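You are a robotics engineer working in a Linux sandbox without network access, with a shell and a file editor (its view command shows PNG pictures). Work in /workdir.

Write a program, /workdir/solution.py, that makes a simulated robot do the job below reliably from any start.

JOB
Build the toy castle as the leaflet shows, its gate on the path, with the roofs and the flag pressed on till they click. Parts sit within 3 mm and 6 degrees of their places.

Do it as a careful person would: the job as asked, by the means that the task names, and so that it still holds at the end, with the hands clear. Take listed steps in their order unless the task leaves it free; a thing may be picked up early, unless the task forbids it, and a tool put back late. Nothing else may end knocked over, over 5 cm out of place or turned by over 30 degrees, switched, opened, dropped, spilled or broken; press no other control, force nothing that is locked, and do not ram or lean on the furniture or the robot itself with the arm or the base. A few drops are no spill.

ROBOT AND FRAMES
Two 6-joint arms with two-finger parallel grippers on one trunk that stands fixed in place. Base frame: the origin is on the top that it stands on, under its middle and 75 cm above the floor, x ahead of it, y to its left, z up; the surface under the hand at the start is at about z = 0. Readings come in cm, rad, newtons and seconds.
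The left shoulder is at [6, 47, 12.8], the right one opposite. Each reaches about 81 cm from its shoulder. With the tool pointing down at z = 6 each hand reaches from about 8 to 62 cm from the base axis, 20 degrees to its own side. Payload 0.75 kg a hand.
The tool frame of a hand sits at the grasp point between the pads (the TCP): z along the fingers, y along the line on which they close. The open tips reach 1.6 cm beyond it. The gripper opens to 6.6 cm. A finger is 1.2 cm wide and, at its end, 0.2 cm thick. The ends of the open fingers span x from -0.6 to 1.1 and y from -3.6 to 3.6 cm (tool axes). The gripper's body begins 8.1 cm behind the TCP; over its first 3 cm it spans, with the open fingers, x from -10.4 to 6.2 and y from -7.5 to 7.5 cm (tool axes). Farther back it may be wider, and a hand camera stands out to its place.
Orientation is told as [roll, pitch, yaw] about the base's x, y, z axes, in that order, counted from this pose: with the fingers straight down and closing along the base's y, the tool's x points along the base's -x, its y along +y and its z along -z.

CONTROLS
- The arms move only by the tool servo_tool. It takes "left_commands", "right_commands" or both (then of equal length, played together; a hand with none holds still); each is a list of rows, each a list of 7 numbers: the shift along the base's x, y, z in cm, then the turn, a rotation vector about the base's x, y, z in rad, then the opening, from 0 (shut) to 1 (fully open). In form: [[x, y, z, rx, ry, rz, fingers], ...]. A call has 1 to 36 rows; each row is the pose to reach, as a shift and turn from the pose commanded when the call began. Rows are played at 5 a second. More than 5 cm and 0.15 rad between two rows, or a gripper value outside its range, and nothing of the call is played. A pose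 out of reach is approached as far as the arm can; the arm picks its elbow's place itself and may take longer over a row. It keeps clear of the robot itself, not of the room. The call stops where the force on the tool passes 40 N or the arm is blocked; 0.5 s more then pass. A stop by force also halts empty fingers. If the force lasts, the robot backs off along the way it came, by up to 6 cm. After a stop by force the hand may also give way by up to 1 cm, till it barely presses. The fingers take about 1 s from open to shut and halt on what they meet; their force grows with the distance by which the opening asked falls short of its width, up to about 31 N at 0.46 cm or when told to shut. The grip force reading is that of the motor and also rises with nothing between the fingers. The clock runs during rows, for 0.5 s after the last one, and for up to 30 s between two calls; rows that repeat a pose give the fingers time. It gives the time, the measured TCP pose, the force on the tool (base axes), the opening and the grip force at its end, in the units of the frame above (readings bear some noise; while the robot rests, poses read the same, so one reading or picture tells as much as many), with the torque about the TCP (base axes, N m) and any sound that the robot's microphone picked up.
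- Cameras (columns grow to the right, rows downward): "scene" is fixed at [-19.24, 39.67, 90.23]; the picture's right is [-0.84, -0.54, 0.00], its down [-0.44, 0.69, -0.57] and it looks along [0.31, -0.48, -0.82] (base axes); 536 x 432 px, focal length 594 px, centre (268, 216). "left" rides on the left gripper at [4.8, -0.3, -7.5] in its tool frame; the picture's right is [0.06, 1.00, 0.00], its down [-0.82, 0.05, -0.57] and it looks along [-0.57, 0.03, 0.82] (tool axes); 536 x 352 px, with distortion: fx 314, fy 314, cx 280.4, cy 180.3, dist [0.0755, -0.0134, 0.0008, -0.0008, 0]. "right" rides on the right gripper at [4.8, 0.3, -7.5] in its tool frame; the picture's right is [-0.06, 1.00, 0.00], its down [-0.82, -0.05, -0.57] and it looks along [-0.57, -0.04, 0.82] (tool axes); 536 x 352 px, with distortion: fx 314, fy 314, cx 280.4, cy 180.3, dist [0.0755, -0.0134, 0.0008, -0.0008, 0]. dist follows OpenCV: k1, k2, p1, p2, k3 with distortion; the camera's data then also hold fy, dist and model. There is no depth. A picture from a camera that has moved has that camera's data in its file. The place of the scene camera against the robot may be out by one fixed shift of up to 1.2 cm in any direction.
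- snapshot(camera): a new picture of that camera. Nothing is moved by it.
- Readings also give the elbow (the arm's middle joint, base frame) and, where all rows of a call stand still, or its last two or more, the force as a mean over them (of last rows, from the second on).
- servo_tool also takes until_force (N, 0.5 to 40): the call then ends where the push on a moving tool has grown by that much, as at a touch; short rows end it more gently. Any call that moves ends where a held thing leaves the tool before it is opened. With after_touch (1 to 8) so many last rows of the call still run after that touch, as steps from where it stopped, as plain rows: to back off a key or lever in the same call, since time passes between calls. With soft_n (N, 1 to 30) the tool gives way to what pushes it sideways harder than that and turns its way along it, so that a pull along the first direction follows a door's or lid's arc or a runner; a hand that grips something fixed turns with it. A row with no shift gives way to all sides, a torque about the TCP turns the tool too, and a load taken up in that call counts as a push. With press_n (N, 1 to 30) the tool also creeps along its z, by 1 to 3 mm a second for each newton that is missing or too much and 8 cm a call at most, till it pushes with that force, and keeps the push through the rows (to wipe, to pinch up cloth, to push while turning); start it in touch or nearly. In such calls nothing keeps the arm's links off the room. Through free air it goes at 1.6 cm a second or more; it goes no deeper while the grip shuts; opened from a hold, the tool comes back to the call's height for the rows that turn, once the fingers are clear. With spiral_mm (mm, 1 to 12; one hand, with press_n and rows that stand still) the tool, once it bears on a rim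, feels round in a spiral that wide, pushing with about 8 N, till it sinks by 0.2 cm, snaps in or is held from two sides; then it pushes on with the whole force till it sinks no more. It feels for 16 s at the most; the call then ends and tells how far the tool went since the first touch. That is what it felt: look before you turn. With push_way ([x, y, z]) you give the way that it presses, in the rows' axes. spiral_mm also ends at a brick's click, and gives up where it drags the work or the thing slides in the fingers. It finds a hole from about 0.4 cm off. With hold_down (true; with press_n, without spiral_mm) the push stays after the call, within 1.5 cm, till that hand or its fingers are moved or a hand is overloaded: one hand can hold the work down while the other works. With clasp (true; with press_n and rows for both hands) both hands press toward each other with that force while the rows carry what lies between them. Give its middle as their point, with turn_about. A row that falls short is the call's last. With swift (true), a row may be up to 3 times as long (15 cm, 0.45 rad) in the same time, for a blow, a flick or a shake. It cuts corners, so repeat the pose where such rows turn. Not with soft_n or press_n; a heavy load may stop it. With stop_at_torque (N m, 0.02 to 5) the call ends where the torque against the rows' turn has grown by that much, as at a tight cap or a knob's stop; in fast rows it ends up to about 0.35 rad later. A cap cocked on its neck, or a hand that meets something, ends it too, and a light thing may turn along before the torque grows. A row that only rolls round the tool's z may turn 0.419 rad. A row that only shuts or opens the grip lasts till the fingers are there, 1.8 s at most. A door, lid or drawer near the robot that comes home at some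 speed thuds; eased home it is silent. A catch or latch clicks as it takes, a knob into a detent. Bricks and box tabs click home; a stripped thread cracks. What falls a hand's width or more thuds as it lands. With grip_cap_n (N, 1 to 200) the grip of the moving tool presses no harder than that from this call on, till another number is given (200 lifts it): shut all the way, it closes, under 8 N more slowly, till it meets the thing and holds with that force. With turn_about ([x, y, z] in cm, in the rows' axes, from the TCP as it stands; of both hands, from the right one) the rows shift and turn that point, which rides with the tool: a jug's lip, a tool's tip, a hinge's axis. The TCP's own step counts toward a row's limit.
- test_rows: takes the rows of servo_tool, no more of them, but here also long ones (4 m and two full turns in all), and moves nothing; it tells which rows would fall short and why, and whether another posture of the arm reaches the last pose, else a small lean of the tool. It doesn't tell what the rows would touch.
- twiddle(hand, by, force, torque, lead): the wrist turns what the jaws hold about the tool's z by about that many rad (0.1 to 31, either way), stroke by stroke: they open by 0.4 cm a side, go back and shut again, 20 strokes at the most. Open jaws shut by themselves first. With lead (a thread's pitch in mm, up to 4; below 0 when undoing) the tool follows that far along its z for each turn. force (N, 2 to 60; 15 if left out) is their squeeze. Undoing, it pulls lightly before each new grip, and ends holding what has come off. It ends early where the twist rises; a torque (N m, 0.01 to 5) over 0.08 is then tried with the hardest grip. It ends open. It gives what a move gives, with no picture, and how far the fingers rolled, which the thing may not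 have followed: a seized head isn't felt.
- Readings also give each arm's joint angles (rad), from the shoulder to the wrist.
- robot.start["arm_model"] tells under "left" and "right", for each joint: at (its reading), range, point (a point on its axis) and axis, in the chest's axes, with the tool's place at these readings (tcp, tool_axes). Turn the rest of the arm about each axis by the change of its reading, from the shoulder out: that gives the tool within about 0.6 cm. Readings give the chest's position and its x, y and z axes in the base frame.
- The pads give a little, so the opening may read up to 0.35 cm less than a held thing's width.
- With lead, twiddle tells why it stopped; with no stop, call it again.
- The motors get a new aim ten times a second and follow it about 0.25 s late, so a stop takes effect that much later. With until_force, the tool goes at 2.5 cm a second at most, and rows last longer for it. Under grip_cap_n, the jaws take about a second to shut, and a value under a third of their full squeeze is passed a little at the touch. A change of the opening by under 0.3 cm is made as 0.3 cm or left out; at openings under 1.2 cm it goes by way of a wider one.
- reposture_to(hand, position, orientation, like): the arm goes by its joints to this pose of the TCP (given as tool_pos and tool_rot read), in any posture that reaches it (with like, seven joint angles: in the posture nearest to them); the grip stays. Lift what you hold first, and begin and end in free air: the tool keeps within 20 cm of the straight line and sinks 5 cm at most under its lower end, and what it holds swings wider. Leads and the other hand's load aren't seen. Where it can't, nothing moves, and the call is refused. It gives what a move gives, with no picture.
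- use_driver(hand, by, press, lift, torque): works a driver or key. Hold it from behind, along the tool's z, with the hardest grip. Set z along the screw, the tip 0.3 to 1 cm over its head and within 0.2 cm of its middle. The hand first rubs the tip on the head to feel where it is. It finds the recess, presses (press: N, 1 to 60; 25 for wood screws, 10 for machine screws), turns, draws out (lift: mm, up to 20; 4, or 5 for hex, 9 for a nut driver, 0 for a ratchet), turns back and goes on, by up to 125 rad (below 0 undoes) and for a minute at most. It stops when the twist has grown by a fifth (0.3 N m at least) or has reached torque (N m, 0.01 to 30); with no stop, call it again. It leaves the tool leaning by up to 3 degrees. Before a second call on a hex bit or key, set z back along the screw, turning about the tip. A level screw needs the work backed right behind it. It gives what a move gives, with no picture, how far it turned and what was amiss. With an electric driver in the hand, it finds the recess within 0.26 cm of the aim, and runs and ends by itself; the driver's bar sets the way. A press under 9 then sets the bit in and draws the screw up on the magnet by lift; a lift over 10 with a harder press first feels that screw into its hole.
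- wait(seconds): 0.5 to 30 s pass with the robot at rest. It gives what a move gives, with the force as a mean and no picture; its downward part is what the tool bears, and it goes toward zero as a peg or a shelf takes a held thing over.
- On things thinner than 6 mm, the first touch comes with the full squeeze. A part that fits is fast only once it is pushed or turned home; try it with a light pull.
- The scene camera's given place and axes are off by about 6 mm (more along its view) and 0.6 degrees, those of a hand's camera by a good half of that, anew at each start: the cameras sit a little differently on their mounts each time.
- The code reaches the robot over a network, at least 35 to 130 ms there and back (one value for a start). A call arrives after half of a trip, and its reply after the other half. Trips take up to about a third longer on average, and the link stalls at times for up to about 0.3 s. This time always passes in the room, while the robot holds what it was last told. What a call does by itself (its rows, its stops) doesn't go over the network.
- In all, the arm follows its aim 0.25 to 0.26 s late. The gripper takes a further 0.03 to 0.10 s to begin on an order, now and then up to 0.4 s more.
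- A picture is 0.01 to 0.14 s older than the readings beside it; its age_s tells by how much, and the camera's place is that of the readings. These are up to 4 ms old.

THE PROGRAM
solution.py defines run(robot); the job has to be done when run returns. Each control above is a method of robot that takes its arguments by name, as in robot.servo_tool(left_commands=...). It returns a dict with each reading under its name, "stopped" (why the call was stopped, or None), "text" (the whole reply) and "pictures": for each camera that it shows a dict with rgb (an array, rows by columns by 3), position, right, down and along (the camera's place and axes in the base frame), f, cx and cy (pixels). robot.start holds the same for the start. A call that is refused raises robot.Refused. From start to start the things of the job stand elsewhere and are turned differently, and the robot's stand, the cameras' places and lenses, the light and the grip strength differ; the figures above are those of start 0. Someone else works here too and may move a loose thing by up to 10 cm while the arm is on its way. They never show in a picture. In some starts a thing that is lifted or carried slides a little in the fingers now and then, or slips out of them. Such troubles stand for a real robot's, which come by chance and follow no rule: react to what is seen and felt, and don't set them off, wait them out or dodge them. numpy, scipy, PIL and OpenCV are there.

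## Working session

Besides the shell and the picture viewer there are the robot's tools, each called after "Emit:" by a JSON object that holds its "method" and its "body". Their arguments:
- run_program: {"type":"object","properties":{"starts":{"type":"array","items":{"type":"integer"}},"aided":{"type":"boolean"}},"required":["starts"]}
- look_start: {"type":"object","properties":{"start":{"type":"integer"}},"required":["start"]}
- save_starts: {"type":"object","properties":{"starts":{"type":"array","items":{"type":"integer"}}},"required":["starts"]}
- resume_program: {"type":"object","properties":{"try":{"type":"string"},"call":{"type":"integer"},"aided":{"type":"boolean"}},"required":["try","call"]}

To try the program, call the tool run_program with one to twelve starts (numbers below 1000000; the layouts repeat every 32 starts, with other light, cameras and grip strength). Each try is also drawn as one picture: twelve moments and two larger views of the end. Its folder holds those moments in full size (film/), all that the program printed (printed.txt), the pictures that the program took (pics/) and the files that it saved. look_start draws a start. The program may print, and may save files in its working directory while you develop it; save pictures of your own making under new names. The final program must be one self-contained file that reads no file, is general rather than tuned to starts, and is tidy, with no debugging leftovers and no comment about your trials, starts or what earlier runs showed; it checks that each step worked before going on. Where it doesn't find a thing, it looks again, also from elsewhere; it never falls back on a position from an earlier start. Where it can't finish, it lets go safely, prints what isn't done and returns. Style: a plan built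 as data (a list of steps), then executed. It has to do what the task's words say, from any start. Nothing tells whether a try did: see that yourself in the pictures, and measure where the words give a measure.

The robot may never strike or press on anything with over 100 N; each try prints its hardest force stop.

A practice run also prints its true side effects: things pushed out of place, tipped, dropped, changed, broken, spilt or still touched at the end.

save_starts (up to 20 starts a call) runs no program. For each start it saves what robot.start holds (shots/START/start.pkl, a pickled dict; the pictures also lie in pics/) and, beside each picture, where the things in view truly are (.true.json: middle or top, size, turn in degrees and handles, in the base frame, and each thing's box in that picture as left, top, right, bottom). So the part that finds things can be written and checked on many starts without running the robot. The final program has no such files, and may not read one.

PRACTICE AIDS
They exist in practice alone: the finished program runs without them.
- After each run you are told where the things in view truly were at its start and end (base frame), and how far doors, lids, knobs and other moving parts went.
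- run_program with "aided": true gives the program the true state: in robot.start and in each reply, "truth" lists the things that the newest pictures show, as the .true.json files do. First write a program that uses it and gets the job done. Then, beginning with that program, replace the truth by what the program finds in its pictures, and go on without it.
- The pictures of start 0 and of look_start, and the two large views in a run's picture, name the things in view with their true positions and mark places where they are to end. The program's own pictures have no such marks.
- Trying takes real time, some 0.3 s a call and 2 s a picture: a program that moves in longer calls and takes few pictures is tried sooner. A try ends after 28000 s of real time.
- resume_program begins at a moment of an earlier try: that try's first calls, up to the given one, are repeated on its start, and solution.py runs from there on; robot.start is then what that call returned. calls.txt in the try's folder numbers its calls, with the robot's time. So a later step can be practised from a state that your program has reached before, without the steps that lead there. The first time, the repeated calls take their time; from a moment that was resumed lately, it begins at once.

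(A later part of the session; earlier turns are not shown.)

View /workdir/view/m0.png

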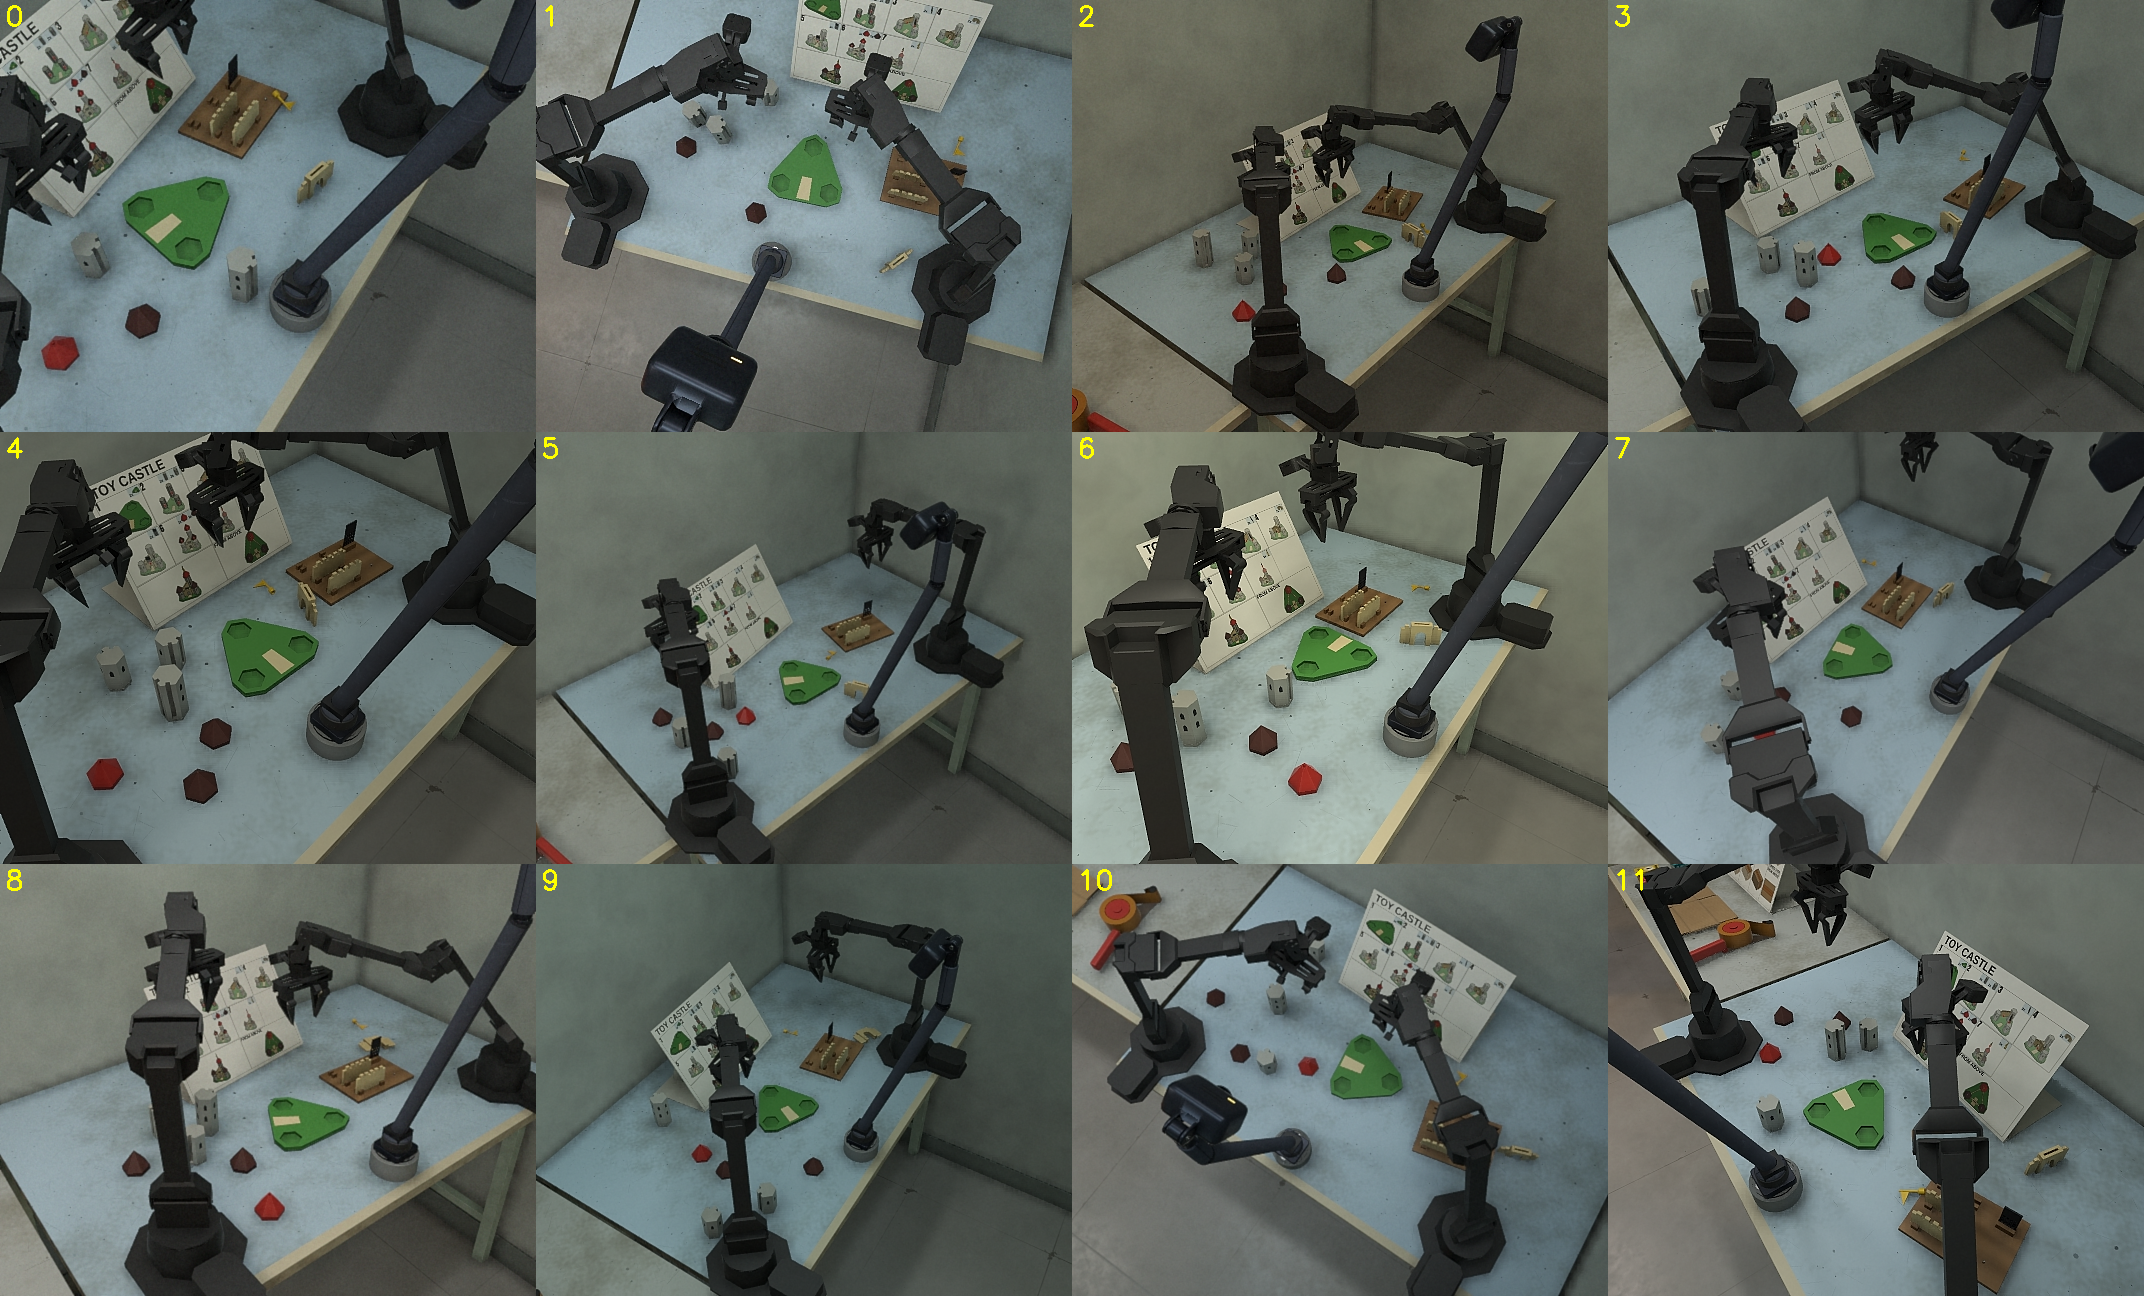

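```bash
cd /workdir; cat > dev/lay.py <<'E'
import json,glob,numpy as np
import collections
R=collections.defaultdict(list)
for s in range(40):
    T=json.load(open(f'shots/{s}/pics/000_scene.true.json'))['things']
    if s<34:
        print(s,' | '.join(f"{t['name'].replace('castle ','').replace('tower ','').replace(' tower','').replace('slotted ','')[:5]} {t['centre'][0]:.0f},{t['centre'][1]:.0f},{t['yaw']:.0f}" for t in T))
    for t in T: R[t['name']].append(t['centre']+t['size']+[t['tilt']])
for k,v in R.items():
    v=np.array(v); print(k,len(v),v.min(0),v.max(0))
E
python3 dev/lay.py
```

```text
0 base 27,-5,169 | short 33,13,-153 | short 38,38,137 | tall 9,3,-165 | wall 29,-27,-86 | wall 34,-27,-86 | gate  10,-22,79 | portc 38,-37,-86 | roof 46,27,130 | roof 20,16,117 | roof 27,28,-93 | toy f 27,-39,-105 | leafl 55,-13,-86 | board 34,-31,-86
1 base 26,-3,-87 | short 42,12,165 | short 32,30,-112 | tall 29,22,-69 | wall 25,-30,-90 | wall 30,-30,-90 | gate  8,-31,-39 | portc 34,-40,-90 | roof 11,8,-91 | roof 24,30,-102 | roof 47,38,-72 | toy f 42,-41,-99 | leafl 60,-12,-89 | board 30,-33,-90
2 base 30,-8,-105 | short 48,17,-1 | short 40,27,-3 | tall 55,29,-173 | wall 28,-33,-74 | wall 33,-32,-74 | gate  15,-19,168 | portc 40,-41,-74 | roof 21,10,-164 | roof 29,25,-106 | roof 29,37,103 | toy f 16,-28,-127 | leafl 56,-14,-88 | board 34,-36,-74
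3 base 28,-5,-91 | short 29,44,149 | short 34,26,-109 | tall 24,21,-10 | wall 21,-36,-75 | wall 26,-34,-75 | gate  18,-18,178 | portc 32,-44,-75 | roof 11,4,-171 | roof 16,28,-94 | roof 28,13,-129 | toy f 46,-48,-146 | leafl 58,4,-81 | board 27,-38,-75
4 base 24,-5,-93 | short 37,20,-10 | short 33,9,-179 | tall 24,16,114 | wall 24,-31,-95 | wall 29,-32,-95 | gate  24,-20,-27 | portc 32,-42,-95 | roof 15,14,-110 | roof 9,23,89 | roof 22,32,-132 | toy f 36,-18,72 | leafl 52,-14,-89 | board 28,-36,-95
5 base 26,-5,147 | short 31,38,-171 | short 14,36,-177 | tall 35,20,133 | wall 30,-30,-102 | wall 35,-31,-102 | gate  11,-11,-155 | portc 36,-42,-102 | roof 28,30,54 | roof 42,38,-108 | roof 27,20,98 | toy f 32,-18,10 | board 34,-35,-102 | leafl 57,1,-76
6 base 27,-10,-4 | short 26,6,-135 | short 49,25,106 | tall 34,23,32 | wall 27,-29,-91 | wall 32,-29,-91 | gate  12,-28,31 | portc 36,-40,-91 | roof 39,34,-18 | roof 22,17,-168 | roof 10,19,-14 | toy f 24,-52,98 | leafl 54,-12,-93 | board 32,-33,-91
7 base 27,2,103 | short 48,30,22 | short 40,43,-75 | tall 17,38,-121 | wall 25,-20,-90 | wall 30,-20,-90 | gate  18,-31,-100 | portc 34,-30,-90 | roof 37,25,-73 | roof 18,19,-65 | roof 34,34,71 | toy f 48,-34,-80 | board 30,-23,-90 | leafl 54,-4,-96
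8 base 22,4,149 | short 28,32,94 | short 40,33,55 | tall 34,24,-69 | wall 24,-17,-91 | wall 29,-17,-91 | gate  39,-36,75 | portc 32,-28,-91 | roof 20,25,-19 | roof 33,44,176 | roof 6,29,174 | toy f 51,-42,-102 | leafl 58,3,-80 | board 28,-21,-91
9 base 30,-3,-116 | short 19,44,-80 | short 12,31,41 | tall 56,21,-23 | wall 22,-28,-85 | wall 27,-28,-85 | gate  22,-47,-112 | portc 32,-38,-85 | roof 28,27,102 | roof 8,13,-98 | roof 38,26,37 | toy f 46,-36,-79 | board 27,-32,-85 | leafl 59,-8,-86
10 base 29,-6,-172 | short 52,28,47 | short 16,19,24 | tall 32,27,66 | wall 21,-32,-78 | wall 26,-30,-78 | gate  31,-49,110 | roof 14,28,53 | roof 24,44,34 | roof 22,10,-5 | toy f 42,-26,74 | leafl 56,-4,-94 | board 27,-34,-78
11 base 22,6,175 | short 38,25,-173 | short 6,16,107 | tall 30,26,-73 | wall 20,-26,-69 | wall 24,-24,-69 | gate  48,-27,169 | portc 32,-32,-69 | roof 37,36,-148 | roof 25,48,67 | roof 15,36,78 | toy f 21,-17,-132 | leafl 55,3,-90 | board 26,-27,-69
12 base 31,-6,-103 | short 10,3,150 | short 29,33,177 | tall 19,31,78 | wall 28,-30,-94 | wall 33,-30,-94 | gate  49,-43,-92 | portc 36,-41,-94 | roof 23,13,176 | roof 39,16,-146 | roof 12,20,-92 | toy f 12,-35,-51 | leafl 57,-13,-95 | board 33,-34,-94
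13 base 28,8,9 | short 21,29,67 | tall 47,23,-43 | wall 26,-14,-91 | wall 31,-14,-91 | gate  42,-25,71 | portc 35,-25,-91 | roof 45,48,175 | roof 42,34,-10 | roof 36,46,-169 | toy f 4,-13,-140 | leafl 55,-5,-89 | board 31,-18,-91
14 base 25,0,-107 | short 28,27,-87 | short 40,43,46 | tall 53,34,141 | wall 24,-30,-58 | wall 28,-28,-58 | gate  8,-14,-63 | portc 37,-34,-58 | roof 54,23,47 | roof 38,30,13 | roof 23,35,-113 | toy f 35,-20,93 | leafl 56,-14,-83 | board 30,-31,-58
15 base 25,-1,-19 | short 37,17,54 | short 22,18,32 | tall 46,30,-54 | wall 23,-21,-111 | wall 28,-23,-111 | gate  46,-33,138 | roof 29,53,-170 | roof 6,20,63 | roof 54,30,70 | toy f 21,-35,-157 | leafl 52,-5,-94 | board 26,-27,-111
16 base 27,2,-95 | short 36,21,-39 | short 36,46,45 | tall 34,32,151 | wall 24,-18,-89 | wall 29,-18,-89 | gate  5,-10,85 | portc 33,-28,-89 | roof 5,25,-137 | roof 20,28,-105 | roof 20,47,50 | toy f 48,-29,60 | board 29,-22,-89 | leafl 56,9,-89
17 base 26,-6,-119 | short 38,35,-62 | short 29,30,141 | tall 35,21,159 | wall 25,-30,-90 | wall 30,-30,-90 | gate  15,-25,-51 | portc 34,-40,-90 | roof 8,13,-154 | roof 21,13,-22 | roof 36,13,175 | toy f 49,-47,-58 | leafl 56,-13,-93 | board 30,-33,-90
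18 base 29,-2,-50 | short 29,18,-158 | short 35,31,-148 | tall 52,39,-12 | wall 26,-33,-86 | wall 31,-33,-86 | gate  8,-28,-29 | portc 35,-43,-86 | roof 6,14,22 | roof 46,17,154 | roof 13,25,-19 | toy f 24,-20,46 | leafl 58,-18,-83 | board 31,-36,-86
19 base 32,-5,-71 | short 10,14,172 | short 10,29,-90 | tall 32,29,130 | wall 16,-30,-67 | wall 21,-28,-67 | gate  36,-36,-94 | portc 28,-36,-67 | roof 27,15,-117 | roof 42,32,100 | roof 40,18,-51 | toy f 26,-40,88 | board 22,-32,-67 | leafl 60,-10,-86
20 base 25,8,-73 | short 43,44,147 | short 27,41,-130 | tall 19,42,-100 | wall 27,-26,-72 | wall 32,-24,-72 | gate  15,-15,-94 | portc 38,-33,-72 | roof 28,30,-66 | roof 43,29,29 | roof 4,15,-31 | toy f 33,-10,-75 | board 33,-28,-72
21 base 24,-2,130 | short 16,23,-5 | short 45,35,-60 | tall 28,18,-14 | wall 23,-26,-102 | wall 28,-27,-102 | portc 29,-38,-102 | roof 37,21,-164 | roof 7,28,89 | roof 32,31,73 | toy f 41,-16,117 | leafl 59,4,-97 | board 27,-30,-102
22 base 21,-2,-100 | short 40,26,54 | short 50,28,134 | tall 31,24,-14 | wall 22,-29,-84 | wall 27,-29,-84 | gate  8,-33,137 | portc 32,-39,-84 | roof 27,32,-1 | roof 8,15,103 | roof 17,21,-45 | toy f 25,-17,-47 | leafl 51,-9,-92 | board 27,-32,-84
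23 base 26,-1,-25 | short 33,28,-135 | short 45,17,95 | tall 48,26,126 | wall 26,-32,-94 | wall 31,-32,-94 | gate  46,-42,-85 | portc 34,-43,-94 | roof 29,19,-51 | roof 26,46,-147 | roof 19,29,-60 | toy f 10,-18,-174 | leafl 60,-5,-95 | board 31,-36,-94
24 base 20,4,-154 | short 42,35,118 | short 31,38,-64 | tall 23,38,-63 | wall 20,-24,-92 | wall 25,-25,-92 | gate  9,-18,56 | portc 29,-35,-92 | roof -2,14,45 | roof 17,27,-33 | roof 27,22,-3 | toy f 41,-19,178 | board 25,-28,-92 | leafl 53,8,-96
25 base 22,-5,116 | short 41,36,75 | short 28,38,-139 | tall 38,12,171 | wall 26,-32,-85 | wall 31,-31,-85 | gate  41,-14,-9 | portc 35,-41,-85 | roof 26,17,-36 | roof 42,24,-49 | roof 14,23,-25 | toy f 14,-24,-116 | leafl 58,-5,-91 | board 31,-35,-85
26 base 27,-0,0 | short 15,32,86 | short 49,24,102 | tall 11,10,20 | wall 20,-33,-87 | wall 25,-33,-87 | gate  7,-11,-164 | portc 29,-43,-87 | roof 38,25,85 | roof 23,17,155 | roof 23,27,84 | toy f 28,-38,-150 | leafl 50,-17,-86 | board 25,-37,-87
27 base 26,-5,164 | short 41,14,-172 | short 42,31,112 | tall 18,40,-37 | wall 22,-31,-91 | wall 27,-31,-91 | gate  42,-36,155 | portc 31,-41,-91 | roof 24,15,-140 | roof 30,31,-153 | roof 11,20,-139 | toy f 22,-20,93 | board 27,-35,-91 | leafl 58,4,-93
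28 base 22,4,0 | short -0,26,61 | tall 29,25,82 | wall 12,-22,-95 | wall 16,-22,-95 | gate  31,-18,98 | portc 19,-33,-95 | roof 17,24,-57 | roof 41,36,-12 | roof 21,54,23 | toy f 25,-30,41 | leafl 48,-4,-90 | board 16,-26,-95
29 base 20,-5,80 | short 15,22,71 | short 48,33,136 | tall 42,19,-123 | wall 19,-29,-76 | wall 24,-28,-76 | gate  40,-51,-12 | portc 30,-37,-76 | roof 24,22,-174 | roof 12,31,2 | roof 31,12,-172 | toy f 43,-16,81 | board 25,-32,-76 | leafl 59,-6,-90
30 base 21,-6,82 | short 41,14,82 | short 46,32,-90 | tall 33,24,107 | wall 24,-30,-88 | wall 29,-30,-88 | gate  38,-14,-91 | portc 34,-40,-88 | roof 19,10,-174 | roof 5,15,93 | roof 25,39,-94 | toy f 11,-32,71 | board 30,-34,-88 | leafl 60,-10,-98
31 base 20,-1,-119 | short 13,21,71 | short 36,41,71 | tall 38,23,161 | wall 19,-26,-87 | wall 24,-26,-87 | gate  40,-36,173 | portc 28,-36,-87 | roof 25,19,-89 | roof 25,28,38 | roof 20,37,115 | toy f 11,-31,161 | leafl 54,-5,-82 | board 24,-30,-87
32 base 27,-5,169 | short 33,13,-153 | short 38,38,137 | tall 9,3,-165 | wall 29,-27,-86 | wall 34,-27,-86 | gate  10,-22,79 | portc 38,-37,-86 | roof 46,27,130 | roof 20,16,117 | roof 27,28,-93 | toy f 27,-39,-105 | board 34,-31,-86 | leafl 55,-13,-86
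33 base 26,-3,-87 | short 42,12,165 | short 32,30,-112 | tall 29,22,-69 | wall 25,-30,-90 | wall 30,-30,-90 | gate  8,-31,-39 | portc 34,-40,-90 | roof 11,8,-91 | roof 24,30,-102 | roof 47,38,-72 | board 30,-33,-90 | leafl 60,-12,-89
castle base 40 [ 19.6 -10.2   0.7  19.4  18.7   1.3   0. ] [31.5  8.1  0.7 19.4 18.7  1.3  0. ]
short tower 78 [-0.2  3.1  3.9  5.1  4.4  7.8  0. ] [52.2 45.5  3.9  5.1  4.4  7.8  0. ]
tall tower 40 [ 9.3  2.7  5.2  5.1  4.4 10.4  0. ] [56.1 42.5  5.2  5.1  4.4 10.4  0. ]
castle wall 79 [ 11.6 -35.8   3.6   9.6   0.6   5.3   0. ] [ 34.7 -14.1   3.6   9.6   0.6   5.3   0. ]
gate wall 39 [  5.2 -51.3   0.8   9.6   1.6   5.8   0. ] [ 48.6 -10.    2.9   9.6   1.6   5.8  90. ]
portcullis 38 [ 19.4 -43.5   4.6   3.4   0.3   7.4   2. ] [ 39.8 -24.7   4.6   3.4   0.3   7.4   2. ]
tower roof 120 [-2.4  3.5  2.5  6.   5.2  4.9  0. ] [54.4 53.7  2.5  6.   5.2  4.9  0. ]
toy flag 39 [  4.2 -51.6   0.4   3.6   1.3   5.4  96. ] [ 50.9 -10.1   1.3   3.6   1.3   5.4 108. ]
leaflet 39 [ 47.9 -18.   13.3  42.   19.3  26.5   0. ] [60.3  9.3 13.3 42.  19.3 26.5  0. ]
slotted board 40 [ 16.2 -38.2   1.2  20.2  15.    2.3   0. ] [ 34.3 -18.1   1.2  20.2  15.    2.3   0. ]
```

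```bash
cd /workdir; cat > dev/ex1.py <<'E'
import numpy as np, pickle
from scipy.spatial.transform import Rotation as Rot
R0=np.diag([-1.,1,-1])
def rot_of(rpy): return Rot.from_euler('xyz',rpy).as_matrix()@R0
class Arm:
    def __init__(s,robot,side):
        s.robot=robot; s.side=side; s.r=robot.start
        s.p=np.array(robot.start[side+'_tool_pos']); s.R=rot_of(robot.start[side+'_tool_rot']); s.g=1
    def move(s,p,R=None,g=None,**kw):
        R=s.R if R is None else R; g=s.g if g is None else g
        d=np.array(p)-s.p; w=Rot.from_matrix(R@s.R.T).as_rotvec()
        n=int(max(1,np.ceil(np.linalg.norm(d)/3),np.ceil(np.linalg.norm(w)/.13)))
        rows=[list(d*k/n)+list(w*k/n)+[g] for k in list(range(1,n+1))+[n,n]]
        s.r=s.robot.servo_tool(**{s.side+'_commands':rows},**kw)
        s.p=np.array(p,float); s.R=R; s.g=g
        print(s.side,'cmd',s.p,'got',s.r[s.side+'_tool_pos'],s.r[s.side+'_tool_rot'],s.r['stopped'],list(s.r.get('pictures',{})))
        return s.r
def run(robot):
    L=Arm(robot,'left'); A=Arm(robot,'right')
    r=L.move([25,30,25]); print(r['text']); print({k:v for k,v in r.items() if k not in('pictures','text')})
    A.move([30,-17,25],rot_of([0,-0.45,0]))
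    r=robot.snapshot(camera='right'); print(r['text']); print(r.keys())
    for x,z in((48,22),(44,13),(40,6)):
        for y in (2,-8,-18,-28):
            A.move([x+(-y-13)*0.07,y,z],rot_of([0,-0.45,0]))
            robot.snapshot(camera='right')
E
cp dev/ex1.py solution.py
```

```text
(no output)
```

Emit:
{"method": "run_program", "body": {"starts": [0], "aided": true}}

```text
start 0: the program ran to its end; ended at 31 s after 27 calls; force stops 0; side effects: keep grille is still touched; picture: runs/004_start0/film.png
truly, at the start (base frame, cm): castle base middle [26.9, -5.2, 0.7], turned 169.0 degrees; short tower middle [33.3, 12.7, 3.9], turned -153.0 degrees; short tower middle [38.5, 38.5, 3.9], turned 137.0 degrees; tall tower middle [9.3, 2.7, 5.2], turned -165.0 degrees; castle wall middle [28.7, -27.1, 3.6], turned -86.0 degrees; castle wall middle [33.7, -26.8, 3.6], turned -86.0 degrees; gate wall middle [9.9, -22.4, 2.9], turned 79.0 degrees; portcullis middle [38.3, -36.8, 4.6], turned -86.0 degrees; tower roof middle [46.0, 26.9, 2.5], turned 130.0 degrees; tower roof middle [19.9, 16.3, 2.5], turned 117.0 degrees; tower roof middle [27.4, 27.6, 2.5], turned -93.0 degrees; toy flag middle [26.6, -39.3, 0.9], turned -105.0 degrees; leaflet middle [54.9, -13.1, 13.3], turned -86.0 degrees; slotted board middle [34.0, -30.7, 1.2], turned -86.0 degrees
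truly, at the end (base frame, cm): castle base middle [26.9, -5.2, 0.7], turned 169.0 degrees; short tower middle [33.3, 12.7, 3.9], turned -153.0 degrees; short tower middle [38.5, 38.5, 3.9], turned 137.0 degrees; tall tower middle [9.3, 2.7, 5.2], turned -165.0 degrees; castle wall middle [28.7, -27.1, 3.6], turned -86.0 degrees; castle wall middle [33.7, -26.8, 3.6], turned -86.0 degrees; gate wall middle [9.9, -22.4, 2.9], turned 79.0 degrees; portcullis middle [38.3, -37.8, 4.9], turned -84.0 degrees; tower roof middle [46.0, 26.9, 2.5], turned 130.0 degrees; tower roof middle [19.9, 16.3, 2.5], turned 117.0 degrees; tower roof middle [27.4, 27.6, 2.5], turned -93.0 degrees; toy flag middle [26.6, -39.3, 0.9], turned -105.0 degrees; slotted board middle [34.0, -30.7, 1.2], turned -86.0 degrees; leaflet middle [54.9, -13.1, 13.3], turned -86.0 degrees
[28.7, -27.1, 3.6], 'size': [9.6, 0.6, 5.3], 'yaw': -86.0, 'tilt': 0, 'foot_top_z': [0.9, 6.2]}, {'name': 'castle wall', 'centre': [33.7, -26.8, 3.6], 'size': [9.6, 0.6, 5.3], 'yaw': -86.0, 'tilt': 0, 'foot_top_z': [0.9, 6.2]}, {'name': 'gate wall', 'centre': [9.9, -22.4, 2.9], 'size': [9.6, 1.6, 5.8], 'yaw': 79.0, 'tilt': 0, 'foot_top_z': [0.0, 5.8]}, {'name': 'portcullis', 'centre': [38.3, -36.8, 4.6], 'size': [3.4, 0.3, 7.4], 'yaw': -86.0, 'tilt': 2, 'foot_top_z': [0.9, 8.3]}, {'name': 'tower roof', 'centre': [46.0, 26.9, 2.5], 'size': [6.0, 5.2, 4.9], 'yaw': 130.0, 'tilt': 0, 'foot_top_z': [0.0, 4.9]}, {'name': 'tower roof', 'centre': [19.9, 16.3, 2.5], 'size': [6.0, 5.2, 4.9], 'yaw': 117.0, 'tilt': 0, 'foot_top_z': [0.0, 4.9]}, {'name': 'tower roof', 'centre': [27.4, 27.6, 2.5], 'size': [6.0, 5.2, 4.9], 'yaw': -93.0, 'tilt': 0, 'foot_top_z': [0.0, 4.9]}, {'name': 'toy flag', 'centre': [26.6, -39.3, 0.9], 'size':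 [3.6, 1.3, 5.4], 'yaw': -105.0, 'tilt': 104, 'foot_top_z': [-0.8, 2.6]}, {'name': 'leaflet', 'centre': [54.9, -13.1, 13.3], 'size': [42.0, 19.3, 26.5], 'yaw': -86.0, 'tilt': 0, 'foot_top_z': [0.0, 26.5]}, {'name': 'slotted board', 'centre': [34.0, -30.7, 1.2], 'size': [20.2, 15.0, 2.3], 'yaw': -86.0, 'tilt': 0, 'foot_top_z': [0.0, 2.3]}]}
right cmd [ 30. -17.  25.] got [30.27, -16.92, 24.72] [-0.019, -0.442, 0.014] None []
taken
dict_keys(['stopped', 'text', 'taken', 'truth', 'pictures'])
right cmd [46.95  2.   22.  ] got [43.64, -1.51, 22.86] [0.009, -0.456, 0.009] None []
right cmd [47.65 -8.   22.  ] got [44.76, -11.22, 21.13] [-0.021, -0.435, 0.014] None []
right cmd [ 48.35 -18.    22.  ] got [45.25, -20.95, 21.44] [-0.016, -0.431, 0.012] None []
right cmd [ 49.05 -28.    22.  ] got [46.13, -31.17, 22.04] [-0.005, -0.429, 0.007] None []
right cmd [42.95  2.   13.  ] got [39.86, -1.64, 13.51] [-0.002, -0.449, 0.009] None []
right cmd [43.65 -8.   13.  ] got [40.45, -11.1, 12.12] [-0.023, -0.433, 0.014] None []
right cmd [ 44.35 -18.    13.  ] got [41.15, -21.36, 12.77] [-0.016, -0.434, 0.012] None []
right cmd [ 45.05 -28.    13.  ] got [41.84, -31.21, 13.3] [-0.006, -0.433, 0.007] None []
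right cmd [38.95  2.    6.  ] got [35.8, -1.85, 6.65] [-0.003, -0.456, 0.009] None []
right cmd [39.65 -8.    6.  ] got [36.27, -11.46, 5.57] [-0.023, -0.438, 0.012] None []
right cmd [ 40.35 -18.     6.  ] got [36.95, -21.53, 6.02] [-0.014, -0.438, 0.008] None []
right cmd [ 41.05 -28.     6.  ] got [37.85, -31.47, 6.48] [-0.005, -0.438, 0.007] None []
```

```bash
cd /workdir; cut -c1-600 runs/004_start0/printed.txt | head -40; cat runs/004_start0/calls.txt | cut -c1-250| head -12; ls runs/004_start0 runs/004_start0/pics; cat > dev/grid.py <<'E'
import sys,cv2,numpy as np
out=sys.argv[1]; nc=int(sys.argv[2]); sc=float(sys.argv[3]); fs=sys.argv[4:]
ims=[]
for f in fs:
    im=cv2.imread(f)
    if im.shape[0]==352: im=im[::-1,::-1].copy()
    im=cv2.resize(im,None,fx=sc,fy=sc,interpolation=cv2.INTER_CUBIC if sc>1 else cv2.INTER_AREA)
    cv2.putText(im,f.split('/')[-1][:-4],(3,14),0,0.5,(0,255,255),1)
    ims.append(im)
h=max(i.shape[0] for i in ims); w=max(i.shape[1] for i in ims)
ims=[cv2.copyMakeBorder(i,0,h-i.shape[0],0,w-i.shape[1],0) for i in ims]
while len(ims)%nc: ims.append(ims[0]*0)
cv2.imwrite(out,np.vstack([np.hstack(ims[i:i+nc]) for i in range(0,len(ims),nc)]))
E
python3 dev/grid.py view/a.png 4 1 $(ls runs/004_start0/pics/*right.png | tail -12)
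```

```text
left cmd [25. 30. 25.] got [25.18, 29.78, 25.32] [0.011, 0.012, -0.002] None []
time: 2.4
left_tool_pos: [25.18, 29.78, 25.32]
left_tool_rot: [0.011, 0.012, -0.002]
left_wrist_force: [5.7, -7.1, 3.1]
left_mean force: [6.42, -7.01, 3.88]
left_moment: [-0.11, -0.23, 0.0]
left_width: 6.59
left_grasp_force: 0.0
left_joint angles: [0.731, -0.319, 0.0, 1.819, 0.002, 1.66, 0.73]
left_elbow: [3.19, 49.5, 43.19]
right_tool_pos: [37.79, -17.8, 21.24]
right_tool_rot: [-0.011, 0.012, 0.002]
right_wrist_force: [-5.7, -5.5, -4.9]
right_mean force: [-5.41, -5.49, -4.36]
right_moment: [0.19, -0.1, 0.0]
right_width: 6.59
right_grasp_force: 0.0
right_joint angles: [0.742, 0.262, 0.0, 1.278, 0.002, 1.62, 0.74]
right_elbow: [16.01, -37.9, 40.21]
left joints allow a turn about the tool's z of: [3.665, -2.269]
chest position: [-0.02, -0.01, 12.79]
chest axes: [[1.0, 0.0, 0.0], [0.0, 1.0, 0.0], [0.0, 0.0, 1.0]]
{'stopped': None, 'time': 2.4, 'left_tool_pos': [25.18, 29.78, 25.32], 'left_tool_rot': [0.011, 0.012, -0.002], 'left_wrist_force': [5.7, -7.1, 3.1], 'left_mean force': [6.42, -7.01, 3.88], 'left_moment': [-0.11, -0.23, 0.0], 'left_width': 6.59, 'left_grasp_force': 0.0, 'left_joint angles': [0.731, -0.319, 0.0, 1.819, 0.002, 1.66, 0.73], 'left_elbow': [3.19, 49.5, 43.19], 'right_tool_pos': [37.79, -17.8, 21.24], 'right_tool_rot': [-0.011, 0.012, 0.002], 'right_wrist_force': [-5.7, -5.5, -4.9], 'right_mean force': [-5.41, -5.49, -4.36], 'right_moment': [0.19, -0.1, 0.0], 'right_width': 6.59, 'r
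right cmd [ 30. -17.  25.] got [30.27, -16.92, 24.72] [-0.019, -0.442, 0.014] None []
taken
dict_keys(['stopped', 'text', 'taken', 'truth', 'pictures'])
right cmd [46.95  2.   22.  ] got [43.64, -1.51, 22.86] [0.009, -0.456, 0.009] None []
right cmd [47.65 -8.   22.  ] got [44.76, -11.22, 21.13] [-0.021, -0.435, 0.014] None []
right cmd [ 48.35 -18.    22.  ] got [45.25, -20.95, 21.44] [-0.016, -0.431, 0.012] None []
right cmd [ 49.05 -28.    22.  ] got [46.13, -31.17, 22.04] [-0.005, -0.429, 0.007] None []
right cmd [42.95  2.   13.  ] got [39.86, -1.64, 13.51] [-0.002, -0.449, 0.009] None []
right cmd [43.65 -8.   13.  ] got [40.45, -11.1, 12.12] [-0.023, -0.433, 0.014] None []
right cmd [ 44.35 -18.    13.  ] got [41.15, -21.36, 12.77] [-0.016, -0.434, 0.012] None []
right cmd [ 45.05 -28.    13.  ] got [41.84, -31.21, 13.3] [-0.006, -0.433, 0.007] None []
right cmd [38.95  2.    6.  ] got [35.8, -1.85, 6.65] [-0.003, -0.456, 0.009] None []
right cmd [39.65 -8.    6.  ] got [36.27, -11.46, 5.57] [-0.023, -0.438, 0.012] None []
right cmd [ 40.35 -18.     6.  ] got [36.95, -21.53, 6.02] [-0.014, -0.438, 0.008] None []
right cmd [ 41.05 -28.     6.  ] got [37.85, -31.47, 6.48] [-0.005, -0.438, 0.007] None []
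1 2.4 s servo_tool
2 4.2 s servo_tool
3 4.3 s snapshot
4 6.6 s servo_tool
5 6.7 s snapshot
6 8.6 s servo_tool
7 8.7 s snapshot
8 10.5 s servo_tool
9 10.6 s snapshot
10 12.5 s servo_tool
11 12.6 s snapshot
12 15.8 s servo_tool
runs/004_start0:
calls.txt
film
film.png
pics
printed.txt
solution.py

runs/004_start0/pics:
000_left.json
000_left.png
000_right.json
000_right.png
000_scene.json
000_scene.png
003_right.json
003_right.png
006_right.json
006_right.png
008_right.json
008_right.png
010_right.json
010_right.png
013_right.json
013_right.png
015_right.json
015_right.png
018_right.json
018_right.png
020_right.json
020_right.png
022_right.json
022_right.png
025_right.json
025_right.png
027_right.json
027_right.png
029_right.json
029_right.png
032_right.json
032_right.png
```

View /workdir/view/a.png

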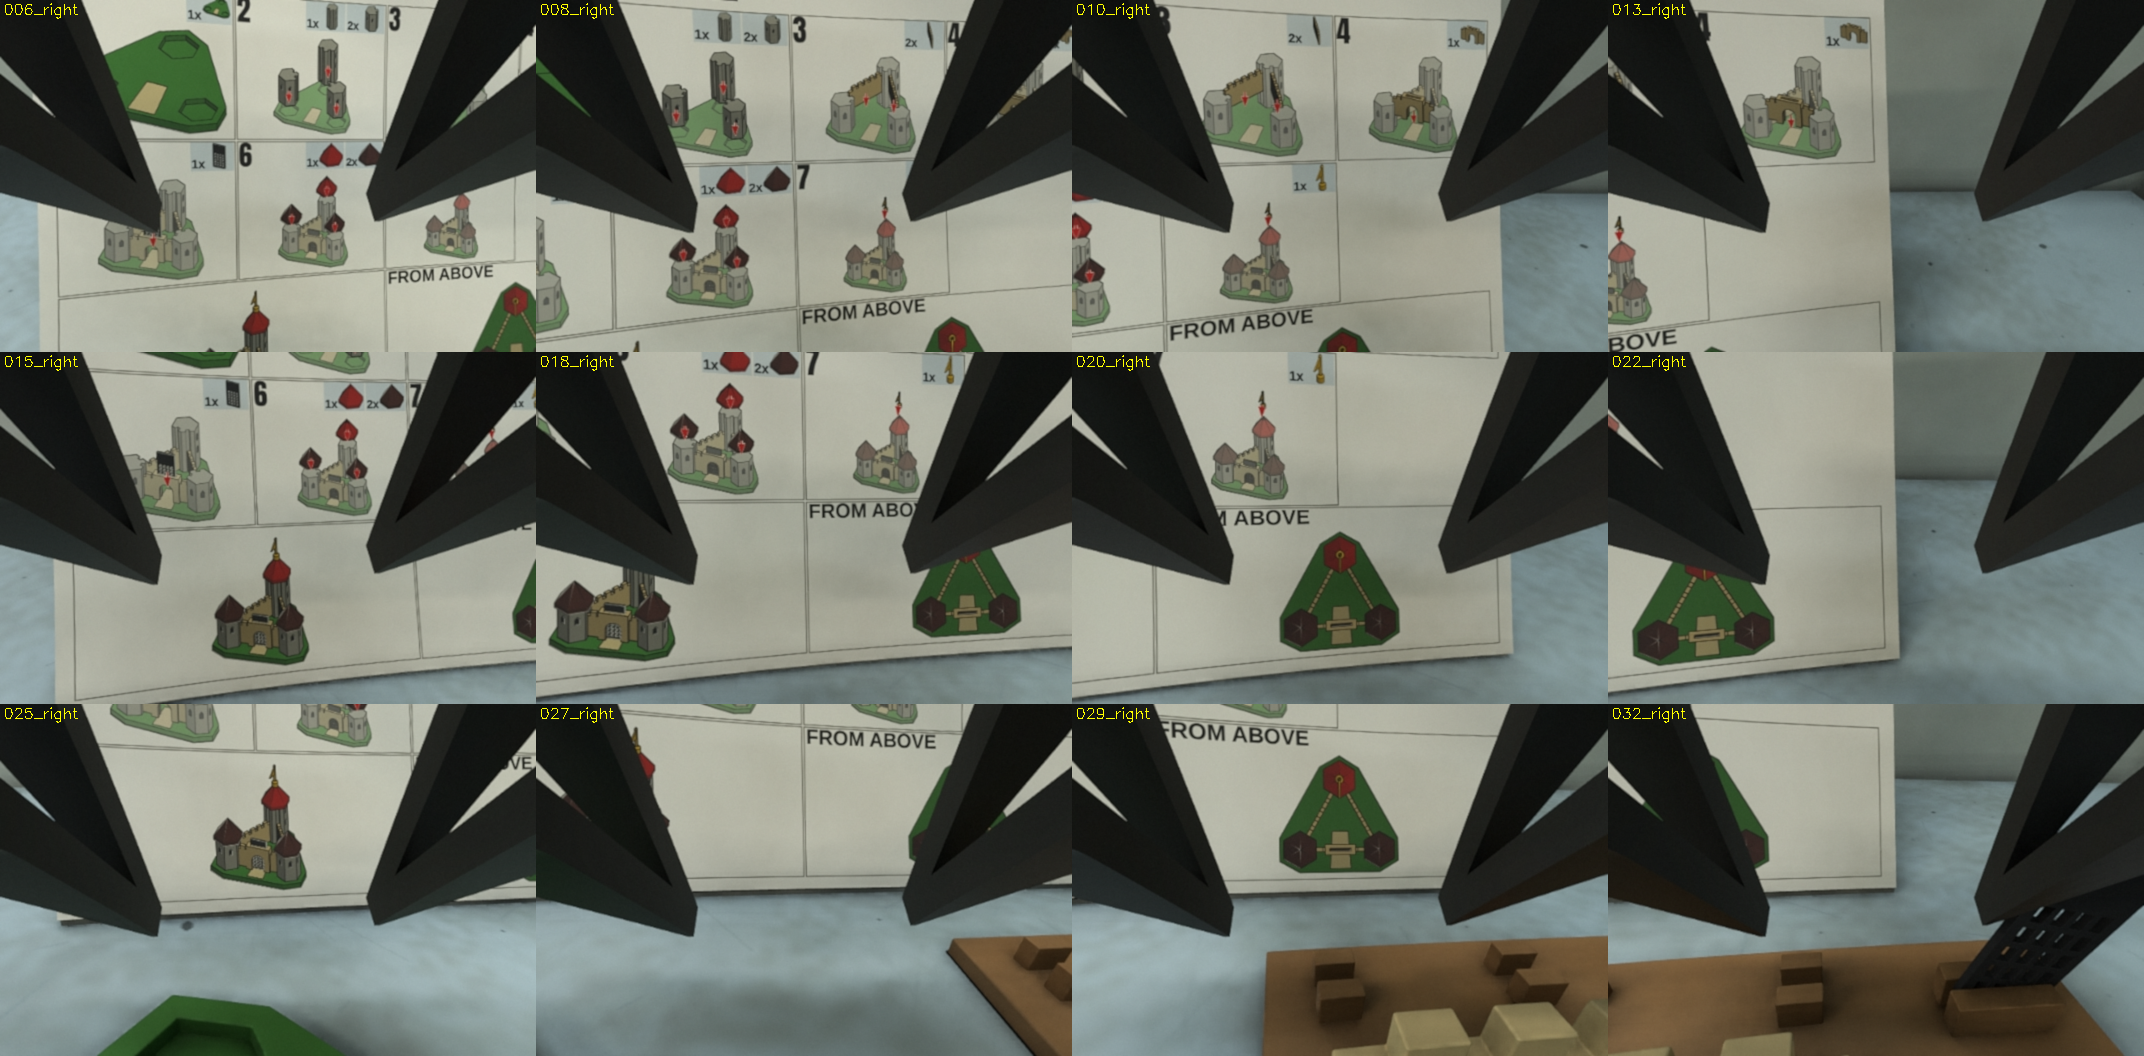

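```bash
cd /workdir; python3 - <<'E'
import cv2,numpy as np
P='runs/004_start0/pics/'
def c(f,x0,y0,w,h,s):
    im=cv2.imread(P+f+'_right.png')[::-1,::-1]
    return cv2.resize(im[y0:y0+h,x0:x0+w],None,fx=s,fy=s,interpolation=cv2.INTER_CUBIC)
a=[c('029',195,40,140,140,4),c('025',190,50,140,140,4),c('008',110,30,140,140,4)]
b=[c('010',110,30,140,140,4),c('013',110,30,140,140,4),c('015',105,40,140,140,4)]
cv2.imwrite('view/a.png',np.vstack([np.hstack(a),np.hstack(b)]))
E
cat > dev/ex2.py <<'E'
import numpy as np, pickle
from scipy.spatial.transform import Rotation as Rot
R0=np.diag([-1.,1,-1])
def rot_of(rpy): return Rot.from_euler('xyz',rpy).as_matrix()@R0
LOG=[]
class Arm:
    def __init__(s,robot,side):
        s.robot=robot; s.side=side; s.r=robot.start
        s.p=np.array(robot.start[side+'_tool_pos']); s.R=rot_of(robot.start[side+'_tool_rot']); s.g=1
    def move(s,p,R=None,g=None,**kw):
        R=s.R if R is None else R; g=s.g if g is None else g
        d=np.array(p)-s.p; w=Rot.from_matrix(R@s.R.T).as_rotvec()
        n=int(max(1,np.ceil(np.linalg.norm(d)/3),np.ceil(np.linalg.norm(w)/.13)))
        rows=[list(d*k/n)+list(w*k/n)+[g] for k in list(range(1,n+1))+[n,n]]
        s.r=s.robot.servo_tool(**{s.side+'_commands':rows},**kw)
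        s.p=np.array(p,float); s.R=R; s.g=g
        extra={k:v for k,v in s.r.items() if k not in s.robot.start and 'mean force' not in k and 'allow' not in k}
        print(s.side,'cmd',s.p.round(2),'got',s.r[s.side+'_tool_pos'],s.r[s.side+'_tool_rot'],s.r['stopped'],extra)
        return s.r
    def snap(s,tag=''):
        r=s.robot.snapshot(camera=s.side)
        LOG.append(dict(tag=tag,side=s.side,pic=r['pictures'][s.side],read={k:v for k,v in s.r.items() if k not in('pictures','text','truth')},truth=r.get('truth')))
    def look(s,pt,dist,yaw,pitch,tag=''):
        R=rot_of([0,pitch,yaw])
        al=R@np.array([-0.72,0,0.69]); cam=np.array(pt)-dist*al
        p=cam-R@np.array([4.8,0,-7.5])
        s.move(p,R); s.snap(tag)
def run(robot):
    L=Arm(robot,'left'); A=Arm(robot,'right')
    def lk(H,pt,dist,yaw,pitch,tag):
        R=rot_of([0,pitch,yaw])
        al=R@np.array([-0.45,0,0.89]); cam=np.array(pt)-dist*al
        H.move(cam-R@np.array([4.8,0,-7.5]),R); H.snap(tag)
    A.move([30,-30,22])
    for yaw,pitch in ((0,0),(0,0.45),(-0.9,0),(-1.6,0)):
        lk(L,[33.3,12.7,7.8],14,yaw,pitch,'tower')
    L.move([27,27,15])
    for yaw,pitch in ((-1.2,0),(0,0),(0,0.45)):
        lk(L,[27.4,27.6,4.9],13,yaw,pitch,'roof')
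    L.move([25,10,20])
    for yaw,pitch in ((0,0.45),(-0.9,0),(-1.6,0)):
        lk(L,[26.9,-5.2,1],22,yaw,pitch,'base')
    L.move([25,25,22],rot_of([0,0,0]))
    for yaw,pitch in ((0,0),(0,0.45),(1.0,0),(1.6,0)):
        lk(A,[30,-27,6.2],15,yaw,pitch,'wall')
    for yaw,pitch in ((0,0),(0,0.45),(1.0,0)):
        lk(A,[38.3,-36.8,8],14,yaw,pitch,'port')
    A.move([26,-39,13])
    for yaw,pitch in ((0,0),(1.,0),(1.,0.45)):
        lk(A,[26.6,-39.3,0.9],14,yaw,pitch,'flag')
    A.move([24,-36,16]);A.move([14,-22,16],rot_of([0,0,1]))
    for yaw,pitch in ((0,0),(1.,0),(1.4,0.45),(2.2,0)):
        lk(A,[9.9,-22.4,5],15,yaw,pitch,'gate')
    A.move([20,-22,20])
    pickle.dump(LOG,open('log.pkl','wb'))
E
cp dev/ex2.py solution.py
```

```text
(no output)
```

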